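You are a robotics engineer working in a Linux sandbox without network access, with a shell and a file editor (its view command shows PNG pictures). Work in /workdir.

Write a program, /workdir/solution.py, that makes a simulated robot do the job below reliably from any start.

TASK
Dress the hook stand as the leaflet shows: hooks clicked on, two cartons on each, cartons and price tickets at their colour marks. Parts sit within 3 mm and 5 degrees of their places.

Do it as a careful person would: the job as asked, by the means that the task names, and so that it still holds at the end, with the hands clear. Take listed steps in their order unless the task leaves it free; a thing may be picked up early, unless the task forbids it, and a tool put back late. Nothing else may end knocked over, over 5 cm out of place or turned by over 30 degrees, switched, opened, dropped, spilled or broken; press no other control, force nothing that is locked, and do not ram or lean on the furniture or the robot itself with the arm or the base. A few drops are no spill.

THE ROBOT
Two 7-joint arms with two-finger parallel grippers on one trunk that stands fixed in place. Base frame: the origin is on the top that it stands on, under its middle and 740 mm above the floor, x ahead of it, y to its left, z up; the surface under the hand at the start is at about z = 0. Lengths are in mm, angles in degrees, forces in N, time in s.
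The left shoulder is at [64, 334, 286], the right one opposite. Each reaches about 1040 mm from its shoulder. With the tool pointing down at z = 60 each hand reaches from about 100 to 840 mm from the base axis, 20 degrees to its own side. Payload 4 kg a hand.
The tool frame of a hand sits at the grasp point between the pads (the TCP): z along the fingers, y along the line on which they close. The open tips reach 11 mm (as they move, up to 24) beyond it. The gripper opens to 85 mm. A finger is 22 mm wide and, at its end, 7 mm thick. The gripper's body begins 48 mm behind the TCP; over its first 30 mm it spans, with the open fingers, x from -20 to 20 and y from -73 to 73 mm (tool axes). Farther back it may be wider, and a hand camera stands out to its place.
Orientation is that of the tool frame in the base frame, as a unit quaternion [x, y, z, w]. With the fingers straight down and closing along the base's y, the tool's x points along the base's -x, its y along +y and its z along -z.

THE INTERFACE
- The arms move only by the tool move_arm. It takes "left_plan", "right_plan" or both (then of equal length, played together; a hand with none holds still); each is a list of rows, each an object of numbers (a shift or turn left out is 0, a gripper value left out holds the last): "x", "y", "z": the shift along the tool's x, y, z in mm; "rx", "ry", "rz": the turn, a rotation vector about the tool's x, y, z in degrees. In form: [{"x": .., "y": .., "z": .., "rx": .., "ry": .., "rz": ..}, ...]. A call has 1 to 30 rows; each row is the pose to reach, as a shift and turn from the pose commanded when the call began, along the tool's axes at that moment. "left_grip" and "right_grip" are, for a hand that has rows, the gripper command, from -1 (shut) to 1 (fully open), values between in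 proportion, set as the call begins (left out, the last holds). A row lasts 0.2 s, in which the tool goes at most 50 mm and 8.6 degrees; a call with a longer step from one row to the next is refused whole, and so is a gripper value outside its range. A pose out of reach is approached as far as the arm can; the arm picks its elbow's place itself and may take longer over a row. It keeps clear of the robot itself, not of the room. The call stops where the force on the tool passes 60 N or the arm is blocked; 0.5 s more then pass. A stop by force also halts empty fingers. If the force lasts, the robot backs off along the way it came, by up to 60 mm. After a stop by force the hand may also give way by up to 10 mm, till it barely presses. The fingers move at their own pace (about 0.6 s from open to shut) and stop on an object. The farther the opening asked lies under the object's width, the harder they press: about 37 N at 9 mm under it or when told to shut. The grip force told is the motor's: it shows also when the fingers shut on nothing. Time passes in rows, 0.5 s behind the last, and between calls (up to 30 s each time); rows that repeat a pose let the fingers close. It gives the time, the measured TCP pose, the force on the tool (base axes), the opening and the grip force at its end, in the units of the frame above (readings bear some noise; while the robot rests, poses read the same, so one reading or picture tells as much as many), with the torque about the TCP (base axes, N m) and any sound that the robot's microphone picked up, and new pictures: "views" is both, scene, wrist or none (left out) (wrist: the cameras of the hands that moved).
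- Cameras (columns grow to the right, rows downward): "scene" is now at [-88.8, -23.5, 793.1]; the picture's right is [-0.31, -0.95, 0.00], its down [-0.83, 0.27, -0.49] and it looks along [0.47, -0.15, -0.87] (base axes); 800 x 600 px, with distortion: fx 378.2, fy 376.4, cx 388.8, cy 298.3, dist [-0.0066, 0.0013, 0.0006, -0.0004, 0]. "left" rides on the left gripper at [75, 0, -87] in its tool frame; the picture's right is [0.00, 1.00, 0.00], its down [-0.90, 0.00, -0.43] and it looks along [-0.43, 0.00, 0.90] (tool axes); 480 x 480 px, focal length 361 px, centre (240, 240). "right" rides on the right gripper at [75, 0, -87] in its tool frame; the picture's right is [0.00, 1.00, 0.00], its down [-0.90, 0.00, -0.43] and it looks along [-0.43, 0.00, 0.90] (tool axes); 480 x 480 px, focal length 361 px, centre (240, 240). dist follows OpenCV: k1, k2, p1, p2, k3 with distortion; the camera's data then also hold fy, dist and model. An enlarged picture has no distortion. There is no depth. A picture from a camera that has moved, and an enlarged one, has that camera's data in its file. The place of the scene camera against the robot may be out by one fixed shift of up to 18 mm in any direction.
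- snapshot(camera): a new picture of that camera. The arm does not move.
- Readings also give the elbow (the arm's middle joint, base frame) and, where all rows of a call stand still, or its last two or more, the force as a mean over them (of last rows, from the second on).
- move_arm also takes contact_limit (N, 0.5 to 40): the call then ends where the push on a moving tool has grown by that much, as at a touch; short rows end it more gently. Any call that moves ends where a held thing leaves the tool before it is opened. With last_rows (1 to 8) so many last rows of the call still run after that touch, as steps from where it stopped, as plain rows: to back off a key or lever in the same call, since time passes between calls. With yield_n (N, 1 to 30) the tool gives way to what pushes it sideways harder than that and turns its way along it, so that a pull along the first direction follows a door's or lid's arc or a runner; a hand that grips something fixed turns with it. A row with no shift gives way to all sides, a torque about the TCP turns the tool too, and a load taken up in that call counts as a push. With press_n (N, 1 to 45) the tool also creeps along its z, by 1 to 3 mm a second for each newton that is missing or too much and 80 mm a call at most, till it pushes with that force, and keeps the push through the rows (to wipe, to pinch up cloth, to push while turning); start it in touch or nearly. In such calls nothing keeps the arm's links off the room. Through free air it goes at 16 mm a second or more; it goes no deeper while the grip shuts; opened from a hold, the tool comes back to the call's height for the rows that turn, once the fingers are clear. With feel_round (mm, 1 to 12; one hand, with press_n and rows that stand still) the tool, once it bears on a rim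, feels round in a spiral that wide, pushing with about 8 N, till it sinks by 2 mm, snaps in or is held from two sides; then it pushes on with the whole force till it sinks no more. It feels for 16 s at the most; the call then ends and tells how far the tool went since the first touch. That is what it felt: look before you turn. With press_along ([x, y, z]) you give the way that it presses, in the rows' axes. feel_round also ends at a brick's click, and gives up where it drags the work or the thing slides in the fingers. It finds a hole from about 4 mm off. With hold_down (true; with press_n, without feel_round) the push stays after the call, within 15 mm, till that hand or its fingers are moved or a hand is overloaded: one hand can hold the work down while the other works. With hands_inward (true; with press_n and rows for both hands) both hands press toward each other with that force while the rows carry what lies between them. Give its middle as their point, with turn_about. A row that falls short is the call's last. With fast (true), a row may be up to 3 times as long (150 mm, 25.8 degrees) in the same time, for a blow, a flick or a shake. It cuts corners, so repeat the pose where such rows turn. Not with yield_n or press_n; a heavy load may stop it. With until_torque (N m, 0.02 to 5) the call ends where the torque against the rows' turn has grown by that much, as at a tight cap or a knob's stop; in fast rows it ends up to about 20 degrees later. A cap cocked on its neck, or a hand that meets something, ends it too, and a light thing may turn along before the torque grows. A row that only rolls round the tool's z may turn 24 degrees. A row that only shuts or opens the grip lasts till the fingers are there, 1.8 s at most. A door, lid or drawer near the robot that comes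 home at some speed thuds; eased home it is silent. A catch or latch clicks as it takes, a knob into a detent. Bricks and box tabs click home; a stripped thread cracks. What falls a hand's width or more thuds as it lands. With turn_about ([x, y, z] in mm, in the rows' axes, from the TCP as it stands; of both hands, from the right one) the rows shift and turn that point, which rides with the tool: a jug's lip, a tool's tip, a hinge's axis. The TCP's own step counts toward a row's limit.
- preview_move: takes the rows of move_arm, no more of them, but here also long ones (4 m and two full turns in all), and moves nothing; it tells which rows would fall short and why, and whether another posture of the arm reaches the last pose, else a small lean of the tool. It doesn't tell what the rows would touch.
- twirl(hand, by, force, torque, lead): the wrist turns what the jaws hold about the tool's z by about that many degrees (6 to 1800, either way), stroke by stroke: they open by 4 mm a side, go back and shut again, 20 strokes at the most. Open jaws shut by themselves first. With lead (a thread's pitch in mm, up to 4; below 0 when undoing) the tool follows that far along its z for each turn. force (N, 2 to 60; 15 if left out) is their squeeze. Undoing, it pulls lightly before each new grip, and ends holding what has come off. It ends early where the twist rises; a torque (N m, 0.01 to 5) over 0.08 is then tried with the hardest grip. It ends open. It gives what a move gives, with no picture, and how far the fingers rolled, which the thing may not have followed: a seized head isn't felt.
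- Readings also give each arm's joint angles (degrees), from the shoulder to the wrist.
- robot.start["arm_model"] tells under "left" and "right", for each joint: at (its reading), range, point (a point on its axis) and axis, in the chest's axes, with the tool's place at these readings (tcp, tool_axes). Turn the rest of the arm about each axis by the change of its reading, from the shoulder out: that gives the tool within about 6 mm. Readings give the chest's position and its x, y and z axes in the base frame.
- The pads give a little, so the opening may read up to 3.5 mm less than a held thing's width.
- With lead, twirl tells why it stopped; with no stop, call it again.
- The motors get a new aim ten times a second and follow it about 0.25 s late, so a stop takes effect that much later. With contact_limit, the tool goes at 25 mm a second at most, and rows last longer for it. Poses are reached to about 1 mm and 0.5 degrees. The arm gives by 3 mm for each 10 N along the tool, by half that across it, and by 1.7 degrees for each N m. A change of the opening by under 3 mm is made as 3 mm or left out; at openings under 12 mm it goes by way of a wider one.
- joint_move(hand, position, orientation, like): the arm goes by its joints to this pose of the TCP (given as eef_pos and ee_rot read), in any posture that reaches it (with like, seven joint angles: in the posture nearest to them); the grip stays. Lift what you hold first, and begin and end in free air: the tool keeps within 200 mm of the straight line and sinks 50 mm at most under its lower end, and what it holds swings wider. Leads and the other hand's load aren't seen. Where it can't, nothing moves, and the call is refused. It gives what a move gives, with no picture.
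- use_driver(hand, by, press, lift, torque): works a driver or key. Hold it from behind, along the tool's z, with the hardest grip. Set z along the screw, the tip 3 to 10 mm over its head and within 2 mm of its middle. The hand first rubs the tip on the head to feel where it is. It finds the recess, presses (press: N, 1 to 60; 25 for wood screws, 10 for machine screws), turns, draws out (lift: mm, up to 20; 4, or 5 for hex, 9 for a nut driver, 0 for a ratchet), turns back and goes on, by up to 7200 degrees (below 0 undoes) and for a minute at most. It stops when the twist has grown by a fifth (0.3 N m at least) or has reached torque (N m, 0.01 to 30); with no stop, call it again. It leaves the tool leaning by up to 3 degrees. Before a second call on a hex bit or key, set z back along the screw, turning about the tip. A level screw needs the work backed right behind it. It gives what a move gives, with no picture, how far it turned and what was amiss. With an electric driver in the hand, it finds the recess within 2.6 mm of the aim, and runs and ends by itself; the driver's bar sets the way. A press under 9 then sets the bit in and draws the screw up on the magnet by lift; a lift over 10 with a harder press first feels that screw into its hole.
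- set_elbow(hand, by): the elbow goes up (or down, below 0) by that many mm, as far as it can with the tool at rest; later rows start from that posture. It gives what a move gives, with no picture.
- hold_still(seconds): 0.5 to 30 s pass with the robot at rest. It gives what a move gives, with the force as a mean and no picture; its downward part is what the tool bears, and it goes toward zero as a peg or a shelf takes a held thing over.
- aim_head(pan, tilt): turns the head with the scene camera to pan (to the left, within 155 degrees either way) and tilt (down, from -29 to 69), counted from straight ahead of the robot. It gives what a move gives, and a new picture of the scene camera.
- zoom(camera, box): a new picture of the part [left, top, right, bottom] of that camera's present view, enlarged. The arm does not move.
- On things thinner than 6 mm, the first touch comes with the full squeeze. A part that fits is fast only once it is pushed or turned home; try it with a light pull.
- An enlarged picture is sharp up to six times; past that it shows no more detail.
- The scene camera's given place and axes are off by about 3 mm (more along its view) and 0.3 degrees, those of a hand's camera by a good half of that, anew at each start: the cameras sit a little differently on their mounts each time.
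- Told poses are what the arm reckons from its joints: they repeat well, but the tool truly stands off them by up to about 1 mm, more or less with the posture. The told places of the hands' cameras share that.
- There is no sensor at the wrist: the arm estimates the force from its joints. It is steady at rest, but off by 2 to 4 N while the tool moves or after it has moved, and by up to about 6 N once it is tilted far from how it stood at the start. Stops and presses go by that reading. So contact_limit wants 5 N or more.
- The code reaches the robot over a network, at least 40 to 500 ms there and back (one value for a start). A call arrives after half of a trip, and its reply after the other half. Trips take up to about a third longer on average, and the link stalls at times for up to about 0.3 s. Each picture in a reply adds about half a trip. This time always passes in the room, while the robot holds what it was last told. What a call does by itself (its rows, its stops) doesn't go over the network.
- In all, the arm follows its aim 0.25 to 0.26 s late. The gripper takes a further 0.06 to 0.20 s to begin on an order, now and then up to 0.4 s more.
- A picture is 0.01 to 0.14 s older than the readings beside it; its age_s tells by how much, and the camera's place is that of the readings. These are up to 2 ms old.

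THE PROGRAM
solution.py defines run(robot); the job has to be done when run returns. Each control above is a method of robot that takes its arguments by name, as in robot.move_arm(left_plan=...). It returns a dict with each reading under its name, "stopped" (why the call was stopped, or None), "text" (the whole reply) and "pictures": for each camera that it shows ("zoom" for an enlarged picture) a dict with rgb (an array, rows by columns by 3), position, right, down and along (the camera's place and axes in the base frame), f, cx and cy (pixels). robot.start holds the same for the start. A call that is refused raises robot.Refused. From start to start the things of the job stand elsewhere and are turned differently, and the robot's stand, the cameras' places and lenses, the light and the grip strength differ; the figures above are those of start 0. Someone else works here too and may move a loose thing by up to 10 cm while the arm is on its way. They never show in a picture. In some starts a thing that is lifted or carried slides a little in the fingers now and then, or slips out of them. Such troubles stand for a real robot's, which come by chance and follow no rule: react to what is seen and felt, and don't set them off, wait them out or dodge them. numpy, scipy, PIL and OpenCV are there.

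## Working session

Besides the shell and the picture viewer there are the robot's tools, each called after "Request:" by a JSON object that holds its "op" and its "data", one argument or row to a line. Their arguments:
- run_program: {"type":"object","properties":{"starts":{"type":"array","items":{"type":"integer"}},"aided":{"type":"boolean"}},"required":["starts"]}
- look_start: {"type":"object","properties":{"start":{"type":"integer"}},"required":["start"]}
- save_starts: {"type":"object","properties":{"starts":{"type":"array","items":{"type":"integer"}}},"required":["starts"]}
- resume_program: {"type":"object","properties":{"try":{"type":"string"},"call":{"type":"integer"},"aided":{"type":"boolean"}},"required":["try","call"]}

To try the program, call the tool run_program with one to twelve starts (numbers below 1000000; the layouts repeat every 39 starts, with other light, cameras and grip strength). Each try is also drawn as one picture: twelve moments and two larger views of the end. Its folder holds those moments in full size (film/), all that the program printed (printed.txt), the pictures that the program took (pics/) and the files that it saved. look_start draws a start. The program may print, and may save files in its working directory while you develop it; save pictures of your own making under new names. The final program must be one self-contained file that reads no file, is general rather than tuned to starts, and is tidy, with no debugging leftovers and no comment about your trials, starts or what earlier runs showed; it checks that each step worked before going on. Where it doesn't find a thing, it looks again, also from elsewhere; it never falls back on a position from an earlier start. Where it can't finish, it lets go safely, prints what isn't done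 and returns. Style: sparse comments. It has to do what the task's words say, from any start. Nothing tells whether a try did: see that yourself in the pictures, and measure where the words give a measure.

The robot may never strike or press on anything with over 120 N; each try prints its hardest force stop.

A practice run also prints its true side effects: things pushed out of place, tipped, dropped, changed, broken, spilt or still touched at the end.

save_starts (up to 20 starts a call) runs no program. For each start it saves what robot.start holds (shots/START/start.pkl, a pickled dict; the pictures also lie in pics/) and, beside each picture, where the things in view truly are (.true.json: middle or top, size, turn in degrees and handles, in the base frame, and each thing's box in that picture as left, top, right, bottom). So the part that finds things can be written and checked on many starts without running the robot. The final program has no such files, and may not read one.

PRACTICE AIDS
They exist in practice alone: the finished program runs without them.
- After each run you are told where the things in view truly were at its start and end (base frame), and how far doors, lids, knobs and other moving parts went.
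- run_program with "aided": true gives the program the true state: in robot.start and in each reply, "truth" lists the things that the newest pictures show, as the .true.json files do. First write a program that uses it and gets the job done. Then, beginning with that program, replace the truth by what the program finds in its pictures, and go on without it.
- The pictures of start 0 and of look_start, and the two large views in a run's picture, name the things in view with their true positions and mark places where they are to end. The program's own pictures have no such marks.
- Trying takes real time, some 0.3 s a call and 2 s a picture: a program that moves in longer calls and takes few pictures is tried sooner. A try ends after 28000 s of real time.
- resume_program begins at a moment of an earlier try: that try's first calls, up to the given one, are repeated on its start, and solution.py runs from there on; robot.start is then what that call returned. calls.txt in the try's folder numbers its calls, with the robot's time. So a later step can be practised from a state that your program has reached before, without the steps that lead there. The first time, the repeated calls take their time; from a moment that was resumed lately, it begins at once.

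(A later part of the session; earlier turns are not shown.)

View /tmp/m.png

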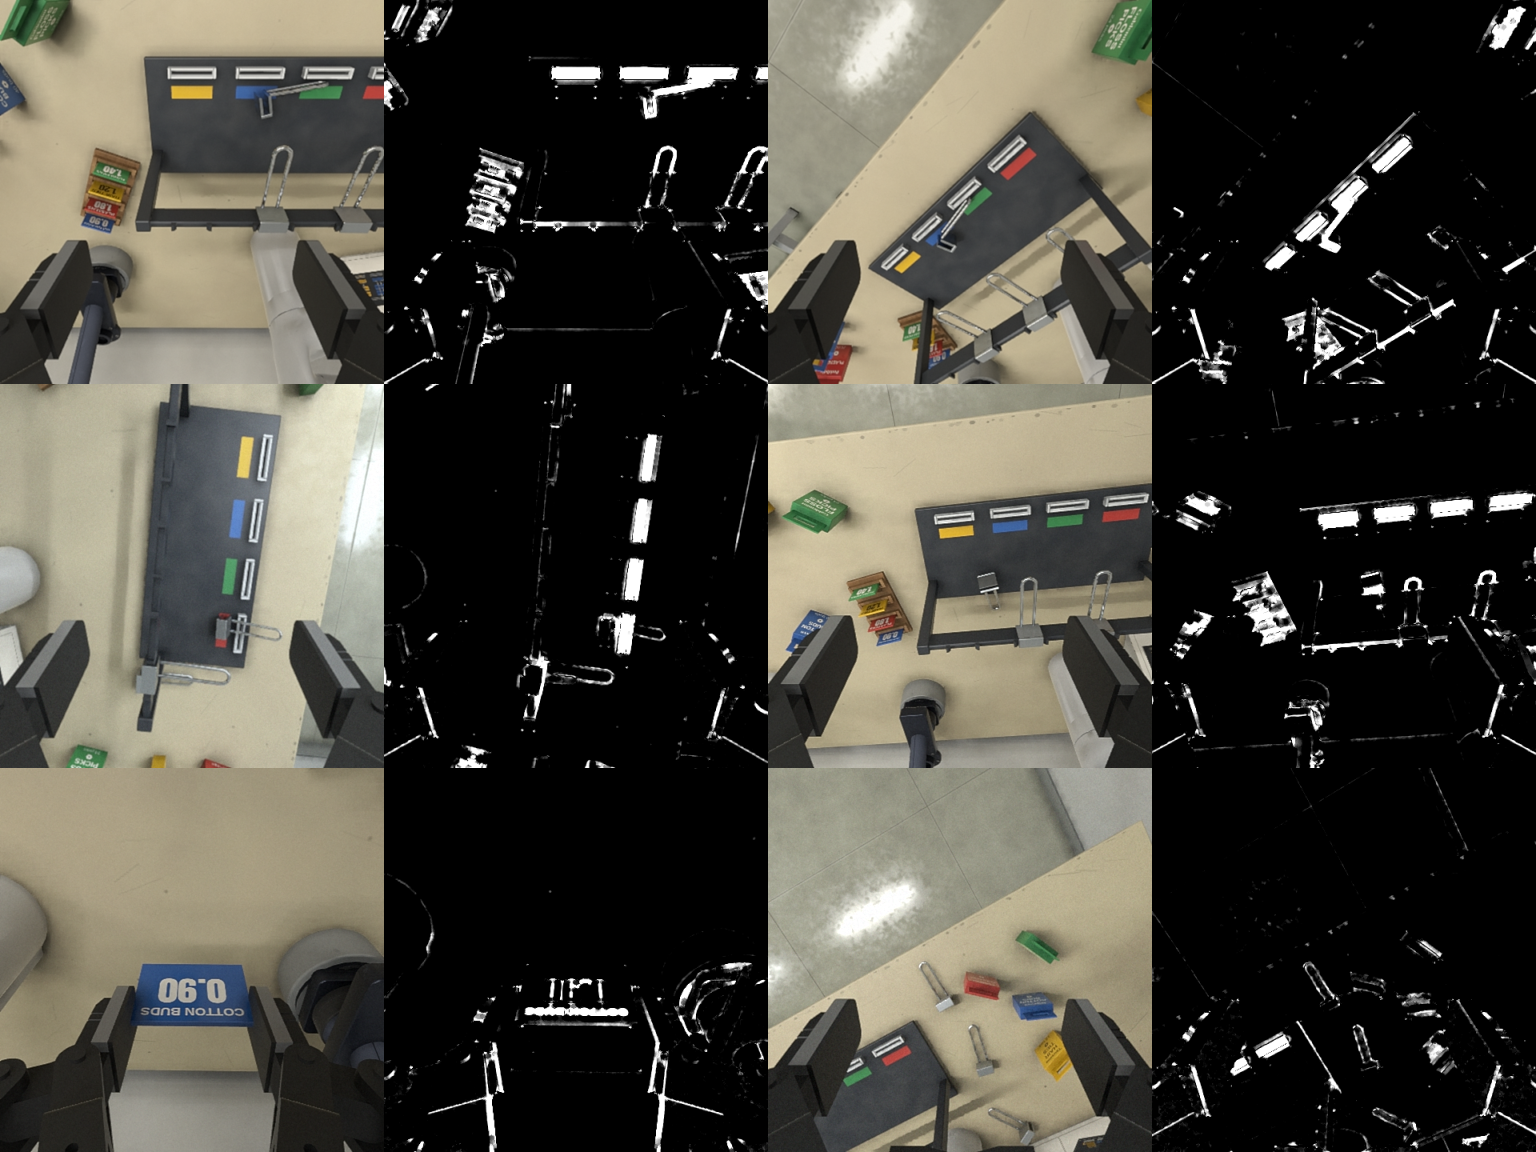

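```bash
cd /workdir; wc -l src/*.py; cat dev/build.sh; cat src/a_geom.py
```

```text
   348 src/a_geom.py
   362 src/b_sight.py
   130 src/c_arm.py
   373 src/d_world.py
   234 src/e_plan.py
   649 src/f_work.py
  2096 total
#!/bin/bash
# build.sh [extra file]: development build with tracing
cd /workdir
python3 - "$@" <<'PY'
import glob,sys
parts=[open(f).read() for f in sorted(glob.glob('src/*.py'))+sys.argv[1:]]
open('solution.py','w').write('\n\n'.join(parts)+open('dev/trace.py').read())
PY
python3 -m py_compile solution.py
"""Dress the hook stand in the leaflet's order: hooks, back cartons, front cartons, tickets.

Lengths are in mm and angles in degrees; poses are 4 x 4 matrices in the base frame.
"""
import contextlib
import copy
import functools
import itertools
import math
from collections import Counter, namedtuple

import cv2
import numpy as np
from scipy import ndimage
from scipy.spatial.transform import Rotation


class Trouble(Exception):
    """A step did not work out; the caller looks again and plans anew."""


# ---------------------------------------------------------------- geometry

def pose(x=0.0, y=0.0, z=0.0, yaw=0.0, pitch=0.0, roll=0.0):
    a, b, c = math.radians(yaw), math.radians(pitch), math.radians(roll)
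    ca, sa, cb, sb, cc, sc = math.cos(a), math.sin(a), math.cos(b), math.sin(b), math.cos(c), math.sin(c)
    return np.array([[ca * cb, ca * sb * sc - sa * cc, ca * sb * cc + sa * sc, x],
                     [sa * cb, sa * sb * sc + ca * cc, sa * sb * cc - ca * sc, y],
                     [-sb, cb * sc, cb * cc, z],
                     [0.0, 0.0, 0.0, 1.0]])


def frame(position, axes=np.eye(3)):
    M = np.eye(4)
    M[:3, :3], M[:3, 3] = axes, position
    return M


inv = np.linalg.inv


def carry(M, points):
    """Points taken through one pose or through a stack of poses."""
    points = np.asarray(points, float)
    shift = M[..., :3, 3] if points.ndim == 1 else M[..., None, :3, 3]
    return points @ np.swapaxes(M[..., :3, :3], -1, -2) + shift


def unit(v):
    return v / (np.linalg.norm(v, axis=-1, keepdims=True) + 1e-9)


def moved(M, shift):
    return frame(M[:3, 3] + shift, M[:3, :3])


def raised(M, dz):
    return moved(M, (0.0, 0.0, dz))


def heading(M):
    return math.degrees(math.atan2(M[1, 0], M[0, 0]))


def level(X, z):
    return pose(*X[:2, 3], z, heading(X))


def apart(A, B, at=(0.0, 0.0, 0.0)):
    """Distance (of the point `at`) and angle between two poses."""
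    cosine = (np.trace(A[:3, :3].T @ B[:3, :3]) - 1) / 2
    return np.linalg.norm(carry(A, at) - carry(B, at)), math.degrees(math.acos(np.clip(cosine, -1, 1)))


def between(A, B, s):
    turn = Rotation.from_matrix(A[:3, :3].T @ B[:3, :3]).as_rotvec()
    return frame(A[:3, 3] + s * (B[:3, 3] - A[:3, 3]), A[:3, :3] @ Rotation.from_rotvec(s * turn).as_matrix())


def line(A, B, step, turn=8.0):
    """Poses from A (left out) to B."""
    distance, angle = apart(A, B)
    n = max(1, math.ceil(distance / step), math.ceil(angle / turn))
    return [between(A, B, i / n) for i in range(1, n + 1)]


def box(xs, ys, zs, place=np.eye(4)):
    span = np.array([xs, ys, zs], float)
    return place @ frame(span.mean(1)), np.abs(span[:, 1] - span[:, 0]) / 2


class Boxes:
    def __init__(self, boxes):
        boxes = list(boxes)
        self.frames = np.array([b[0] for b in boxes]).reshape(-1, 4, 4)
        self.halves = np.array([b[1] for b in boxes]).reshape(-1, 3)

    def __iter__(self):
        return zip(self.frames, self.halves)

    def at(self, X):
        return list(zip(X @ self.frames, self.halves))

    def local(self, points, pick=slice(None)):
        F = self.frames[pick]
        return (points[None] - F[:, None, :3, 3]) @ F[:, :3, :3]

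    def clearance(self, centres, radii):
        """Smallest gap between any of these balls and any box."""
        radii = np.broadcast_to(radii, centres.shape[:-1]).ravel()
        centres = centres.reshape(-1, 3)
        extent = (np.abs(self.frames[:, :3, :3]) @ self.halves[..., None])[..., 0]
        middle, gap = self.frames[:, :3, 3], 60.0
        low, high = (centres - radii[:, None]).min(0) - gap, (centres + radii[:, None]).max(0) + gap
        near = np.all((middle + extent > low) & (middle - extent < high), axis=1)
        if not near.any():
            return gap
        out = np.abs(self.local(centres, near)) - self.halves[near, None]
        distance = np.linalg.norm(np.maximum(out, 0), axis=2) + np.minimum(out.max(2), 0)
        return min(gap, float((distance - radii).min()))

    def crossed(self, eye, points, until=1.0, grow=0.0):
        """Which sight lines from the eye to the points (times `until`) run through a box."""
        if not len(self.frames) or not len(points):
            return np.zeros(len(points), bool)
        start = self.local(eye[None])
        way = self.local(points) - start
        way[np.abs(way) < 1e-9] = 1e-9
        half = self.halves[:, None] + grow
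        a, b = (-half - start) / way, (half - start) / way
        enter, leave = np.minimum(a, b).max(2), np.maximum(a, b).min(2)
        return ((enter < leave) & (enter < until) & (leave > 0)).any(0)


# ---------------------------------------------------------------- the things

class Shape:
    """Boxes that bound a thing, and points along the edges by which a camera knows it."""

    def __init__(self, solid, drawn, middle, bevels=(), wire=None, step=3.0, rests=(), two_faced=False):
        self.solid, self.drawn = Boxes(solid), Boxes(drawn)
        self.middle = np.array(middle, float)
        self.twins = [pose(), pose(yaw=180)] if two_faced else [pose()]
        rows, inner = [], []
        for (F, half), bevel in itertools.zip_longest(self.drawn, bevels, fillvalue=0.0):
            ticks = [np.linspace(-0.75, 0.75, 2 + int(h / step / 2)) * h if h > 4 else [0] for h in half]
            inner += list(carry(F, list(itertools.product(*ticks))))
            for a in np.flatnonzero(half > 0.7 * step):
                b, c = (a + 1) % 3, (a + 2) % 3
                n = max(2, round(2 * (half[a] - 1) / step))
                for sb, sc, t in itertools.product((-1, 1), (-1, 1), (np.arange(n) + 0.5) / n * 2 - 1):
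                    p = np.zeros(3)
                    p[[a, b, c]] = t * (half[a] - 1), sb * half[b], sc * half[c]
                    rows.append([*carry(F, p), *F[:3, a], *(sb * F[:3, b]), *(sc * F[:3, c]), bevel, 0])
        if wire is not None:
            for (p, q), side in itertools.product(zip(wire, wire[1:]), (-1, 1)):
                rows.append([*((p + q) / 2), *unit(q - p), *np.zeros(6), WIRE, side])
        rows = np.array(rows)
        self.points, self.along, self.face_a, self.face_b = np.split(rows[:, :12], 4, axis=1)
        self.radius, self.side = rows[:, 12], rows[:, 13]
        self.hull, self.inner = self.points[::max(1, len(rows) // 70)], np.array(inner)
        self.rests = [self.laid(turn) for turn in rests]

    def laid(self, turn):
        """The thing so turned and lying on z = 0, its middle over the origin."""
        lowest = (carry(turn, self.points)[:, 2] - WIRE * np.abs(self.side)).min()
        x, y, _ = carry(turn, self.middle)
        return moved(turn, (-x, -y, -lowest))

    def is_level(self, X):
        return any(rest[2, :3] @ X[2, :3] > 0.998 for rest in self.rests)

    def differs(self, A, B):
        """How far the thing's edges move from one pose to the other."""
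        return min(np.linalg.norm(carry(A @ twin, self.hull) - carry(B, self.hull), axis=1).max() for twin in self.twins)


# Stand: origin on the table under the middle of the rail, x to its front.
STATIONS = (-129.0, -43.0, 43.0, 129.0)
PLATE, RAIL_TOP, HOOK_SEAT = 12.0, 175.0, 151.0
SLOT_X, SLOT_TOP = 118.0, 21.7
MARKS = [box((84, 100), (y - 27, y + 27), (PLATE - 1, PLATE + 0.05)) for y in STATIONS]
CARTON_X = (27.3, 55.3)
# Hook: origin under the middle of the clip, x along the loop.
WIRE, WIRE_SLOPE, HOOK_TIP = 2.0, 5.0, 85.0
LOOP = pose(7.15, 0, 2.0, pitch=-WIRE_SLOPE)
# Carton and ticket: origin under their middle, x through their faces.
EYE_LOW, EYE_TOP = 78.0, 89.0
COLOURS = ("red", "green", "blue", "yellow")


def make_stand():
    body = [box((-35, 135), (-190, 190), (1.2, PLATE)), box((-4, 4), (-172, 172), (HOOK_SEAT - 0.3, RAIL_TOP - 1.7))]
    body += [box((-8, 8), (172 * s, 188 * s), (PLATE, 178)) for s in (-1, 1)]
    body += [box((SLOT_X - 6, SLOT_X + 6), (y - 30.2, y + 30.2), (PLATE, SLOT_TOP)) for y in STATIONS]
    body += [box((-2.5, 2.5), (-172, 172), (RAIL_TOP - 3, RAIL_TOP - 0.3))]
    ribs = [box((-4, 4), (y + 15.8 * s, y + 21.8 * s), (RAIL_TOP - 2, RAIL_TOP + 5)) for y in STATIONS for s in (-1, 1)]
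    return Shape(body + ribs, body + MARKS, (60, 0, 60), bevels=(3, 0, 2, 2), step=5.0)


def make_hook():
    clip = [box((4.15 * s, 7.15 * s), (-15, 15), (0, 24)) for s in (-1, 1)] + [box((-7.15, 7.15), (-15, 15), (24, 28))]
    side = np.linspace(1, 68, 23)
    bend = np.radians(np.linspace(-90, 90, 9)[1:-1])
    wire = [(s, -8, 0) for s in side] + [(68 + 8 * math.cos(a), 8 * math.sin(a), 0) for a in bend]
    wire += [(s, 8, 0) for s in side[::-1]]
    loop = [box((0, 74), (6 * s, 10 * s), (-2, 2), LOOP) for s in (-1, 1)] + [box((73, 78), (-8, 8), (-2, 2), LOOP)]
    rests = [pose(pitch=WIRE_SLOPE), pose(pitch=-90), pose(pitch=4, roll=90), pose(pitch=4, roll=-90),
             pose(roll=180), pose(pitch=13, roll=180)]
    return Shape(clip + loop, clip, (30, 0, 10), bevels=(0, 0, 1), wire=carry(LOOP, wire), rests=rests)


def make_carton():
    body, tab = box((-11, 11), (-27, 27), (0, 68)), (-0.7, 0.7)
    rim = [box(tab, (-23, 23), (68, EYE_LOW)), box(tab, (-23, 23), (EYE_TOP, 97))]
    rim += [box(tab, (14 * s, 23 * s), (EYE_LOW - 1, EYE_TOP + 1)) for s in (-1, 1)]
    return Shape([body, box(tab, (-23, 23), (68, 97))], [body] + rim, (0, 0, 45),
                 rests=[pose(), pose(pitch=-90), pose(roll=90)], two_faced=True)


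def make_ticket():
    card = [box((-1.5, 1.5), (-25, 25), (0, 38))]
    return Shape(card, card, (0, 0, 19), step=2.0, rests=[pose(), pose(pitch=-90)], two_faced=True)


STAND, HOOK, CARTON, TICKET = make_stand(), make_hook(), make_carton(), make_ticket()
RACK_FLOOR = 8.0
RACK_TOP = 17.0
POCKET = Boxes([box((-6, 6), (-30, 30), (0, RACK_TOP)), box((-20, 20), (-33, 33), (0, RACK_FLOOR - 1))])


# ---------------------------------------------------------------- the hand

FULL_GAP = 85.0
CAMERA = frame((75, 0, -87), np.array([[0, 1, 0], [-0.9023, 0, -0.4311], [-0.4311, 0, 0.9023]]).T)
CAMERA_SQUINT = 25.54
HIGH = 420.0


def tip_reach(gap):
    """How far the finger tips stand beyond the TCP at this opening."""
    return math.sqrt(57.5 ** 2 - (gap / 2 - 5.7) ** 2) - 33.0


@functools.lru_cache(maxsize=64)
def hand_balls(gap):
    """Balls (x, y, z, radius in the tool frame) that fill the gripper, its camera and the wrist."""
    g, t = gap / 2, tip_reach(gap)
    knuckle = np.array([np.interp(gap, (0, 34, 58, 85), (56, 61, 62.5, 62)),
                        np.interp(gap, (0, 34, 58, 85), (-61, -70, -77, -87))])
    heel, outer, root = np.array([g + 7.5, t - 43]), np.array([g + 25.5, t - 50]), np.array([13.0, -78.0])
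    finger = [(x, g + 3.6, t - 3.5 - z, 3.6) for x in (-7.5, -2.5, 2.5, 7.5) for z in range(0, 31, 6)]
    finger += [(x, g + 8, t - z, 5.5) for x in (-3, 3) for z in (10, 18, 26, 34)]
    for a, b, n, xs in ((heel, outer, 2, (-7, 7)), (outer, knuckle, 6, (-7, 7)), (heel, root, 5, (-13, 0, 13))):
        finger += [(x, *(a + (b - a) * s), 7.0) for x in xs for s in np.linspace(0, 1, n + 1)[:n + (b is knuckle)]]
    finger += [(0, 10, -63, 15), (0, 23, -80, 20), (0, 48, -80, 9), (56, 11, -149, 17), (56, 33, -149, 17)]
    body = [(0, 0, -z, 40) for z in (120, 150, 185, 220)] + [(0, 0, -z, 48) for z in (265, 309)]
    body += [(-42, 0, -92, 19), (-42, 0, -112, 19), (81, 0, -100, 21), (48, 0, -118, 9), (62, 0, -112, 9)]
    finger = np.array(finger)
    return np.vstack([finger, finger * (1, -1, 1, 1), body])


def pinch(tip, lean, width, turn=0.0):
    """Tool pose that puts the finger tips at `tip`, closing along y, wrist and camera leaning toward +x."""
    return pose(yaw=turn) @ pose(*tip, pitch=lean, roll=180) @ pose(z=-tip_reach(width))


def looking(target, distance, side, slant):
    """Tool pose whose camera sees the target from the heading `side`, `slant` away from straight above."""
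    R = pose(yaw=side, pitch=slant - CAMERA_SQUINT, roll=180)
    return moved(R, np.array(target, float) - carry(R @ CAMERA, (0, 0, distance)))


class Reach:
    """The arm with its elbow up: joint angles, room to the joint limits and where the links lie."""

    def __init__(self, model, chest):
        points = np.array(model["point"]) + chest
        self.shoulder = np.array([points[0, 0], points[0, 1], points[1, 2]])
        self.upper = np.linalg.norm(points[3] - points[1])
        self.fore = np.linalg.norm(points[5] - points[3])
        self.hand = np.linalg.norm(np.array(model["tcp"]) + chest - points[5])
        self.sense = np.sign(model["axis"][0][2])
        self.home = pose(self.shoulder[0] + 360, self.shoulder[1], HIGH, roll=180)

    def wrist(self, tools):
        return tools[..., :3, 3] - self.hand * tools[..., :3, 2]

    def solve(self, tools):
        tools = np.reshape(tools, (-1, 4, 4))
        w = self.wrist(tools) - self.shoulder
        out, d = np.hypot(w[:, 0], w[:, 1]), np.linalg.norm(w, axis=1)
        swing = np.arctan2(w[:, 1], w[:, 0])
        bend = np.arccos(np.clip((d ** 2 - self.upper ** 2 - self.fore ** 2) / (2 * self.upper * self.fore), -1, 1))
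        lift = np.arctan2(out, w[:, 2]) - np.arctan2(self.fore * np.sin(bend), self.upper + self.fore * np.cos(bend))
        forearm = Rotation.from_euler("ZY", np.stack([swing, lift + bend], 1)).as_matrix()
        Q = np.swapaxes(forearm, 1, 2) @ tools[:, :3, :3]
        twist, nod = np.arctan2(Q[:, 1, 2], Q[:, 0, 2]), np.arccos(np.clip(Q[:, 2, 2], -1, 1))
        spin = np.arctan2(-Q[:, 2, 1], Q[:, 2, 0])
        s = self.sense
        q = np.degrees(np.stack([s * swing, lift, 0 * lift, bend, -s * twist, nod, -s * spin], 1))
        room = np.min([150 - np.abs(q[:, 0]), q[:, 1] + 30, (q[:, 3] - 18) / 2, (143 - q[:, 3]) * 2.5,
                       110 - np.abs(q[:, 4]), q[:, 5] - 14, (112 - q[:, 5]) * 1.5, (166 - np.abs(q[:, 6])) / 2,
                       (out - 120) / 4], axis=0)
        elbow = self.shoulder + self.upper * np.stack(
            [np.sin(lift) * np.cos(swing), np.sin(lift) * np.sin(swing), np.cos(lift)], 1)
        return q, room, elbow

    def room(self, tools):
        return float(self.solve(tools)[1].min())

    def lean(self, tools):
        """The upper arm's least angle from upright. Far below zero, the arm tends to wind up as it swings."""
        return float(self.solve(tools)[0][:, 1].min())

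    def links(self, tools):
        elbow = self.solve(tools)[2][:, None]
        wrist = self.wrist(np.reshape(tools, (-1, 4, 4)))[:, None]
        s = np.linspace(0, 1, 5)[None, :, None]
        return np.concatenate([wrist + (elbow - wrist) * s, elbow + (self.shoulder - elbow) * s[:, 1:3]], axis=1)

    def split(self, tool):
        """The tool's turn as tilt and spin against the direction in which the arm points."""
        w = self.wrist(tool) - self.shoulder
        R = (pose(yaw=math.degrees(math.atan2(w[1], w[0])), roll=180)[:3, :3]).T @ tool[:3, :3]
        axis = np.cross((0, 0, 1), R[:, 2])
        tilt = unit(axis) * math.atan2(np.linalg.norm(axis), R[2, 2])
        rest = Rotation.from_rotvec(tilt).as_matrix().T @ R
        return np.append(tilt, math.atan2(rest[1, 0], rest[0, 0]))

    def arc(self, A, B, height, slope, bulge):
        """Poses from A to B: up to `height` at `slope`, the wrist bulging aside, the spin never wrapping."""
        a, b = self.wrist(A)[:2], self.wrist(B)[:2]
        from_turn, to_turn = self.split(A), self.split(B)
        length = np.linalg.norm(b - a)
        run = max(length, np.linalg.norm((B - A)[:2, 3]), 30.0)
        n = math.ceil(max(run / 25, np.degrees(np.linalg.norm(to_turn - from_turn)) / 8, 3))
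        s = np.linspace(0, 1, n + 1)
        aside = unit(np.array([a[1] - b[1], b[0] - a[0]]))
        xy = a + np.outer(s, b - a) + np.outer(bulge * np.sin(np.pi * s), aside)
        turn = from_turn + np.outer(s, to_turn - from_turn)
        out = xy - self.shoulder[:2]
        R = (Rotation.from_euler("ZX", np.stack([np.arctan2(out[:, 1], out[:, 0]), 0 * s + np.pi], 1))
             * Rotation.from_rotvec(turn[:, :3]) * Rotation.from_rotvec(np.outer(turn[:, 3], (0, 0, 1)))).as_matrix()
        z = np.minimum(height, np.minimum(A[2, 3] + slope * (run * s + 5), B[2, 3] + slope * (run * (1 - s) + 5)))
        z = np.maximum(z, A[2, 3] + s * (B[2, 3] - A[2, 3]))
        way = [frame((*(p + self.hand * r[:2, 2]), h), r) for p, r, h in zip(xy, R, z)]
        return np.array([M for P, Q in zip([A] + way, way + [B]) for M in line(P, Q, 30, 12)])
```

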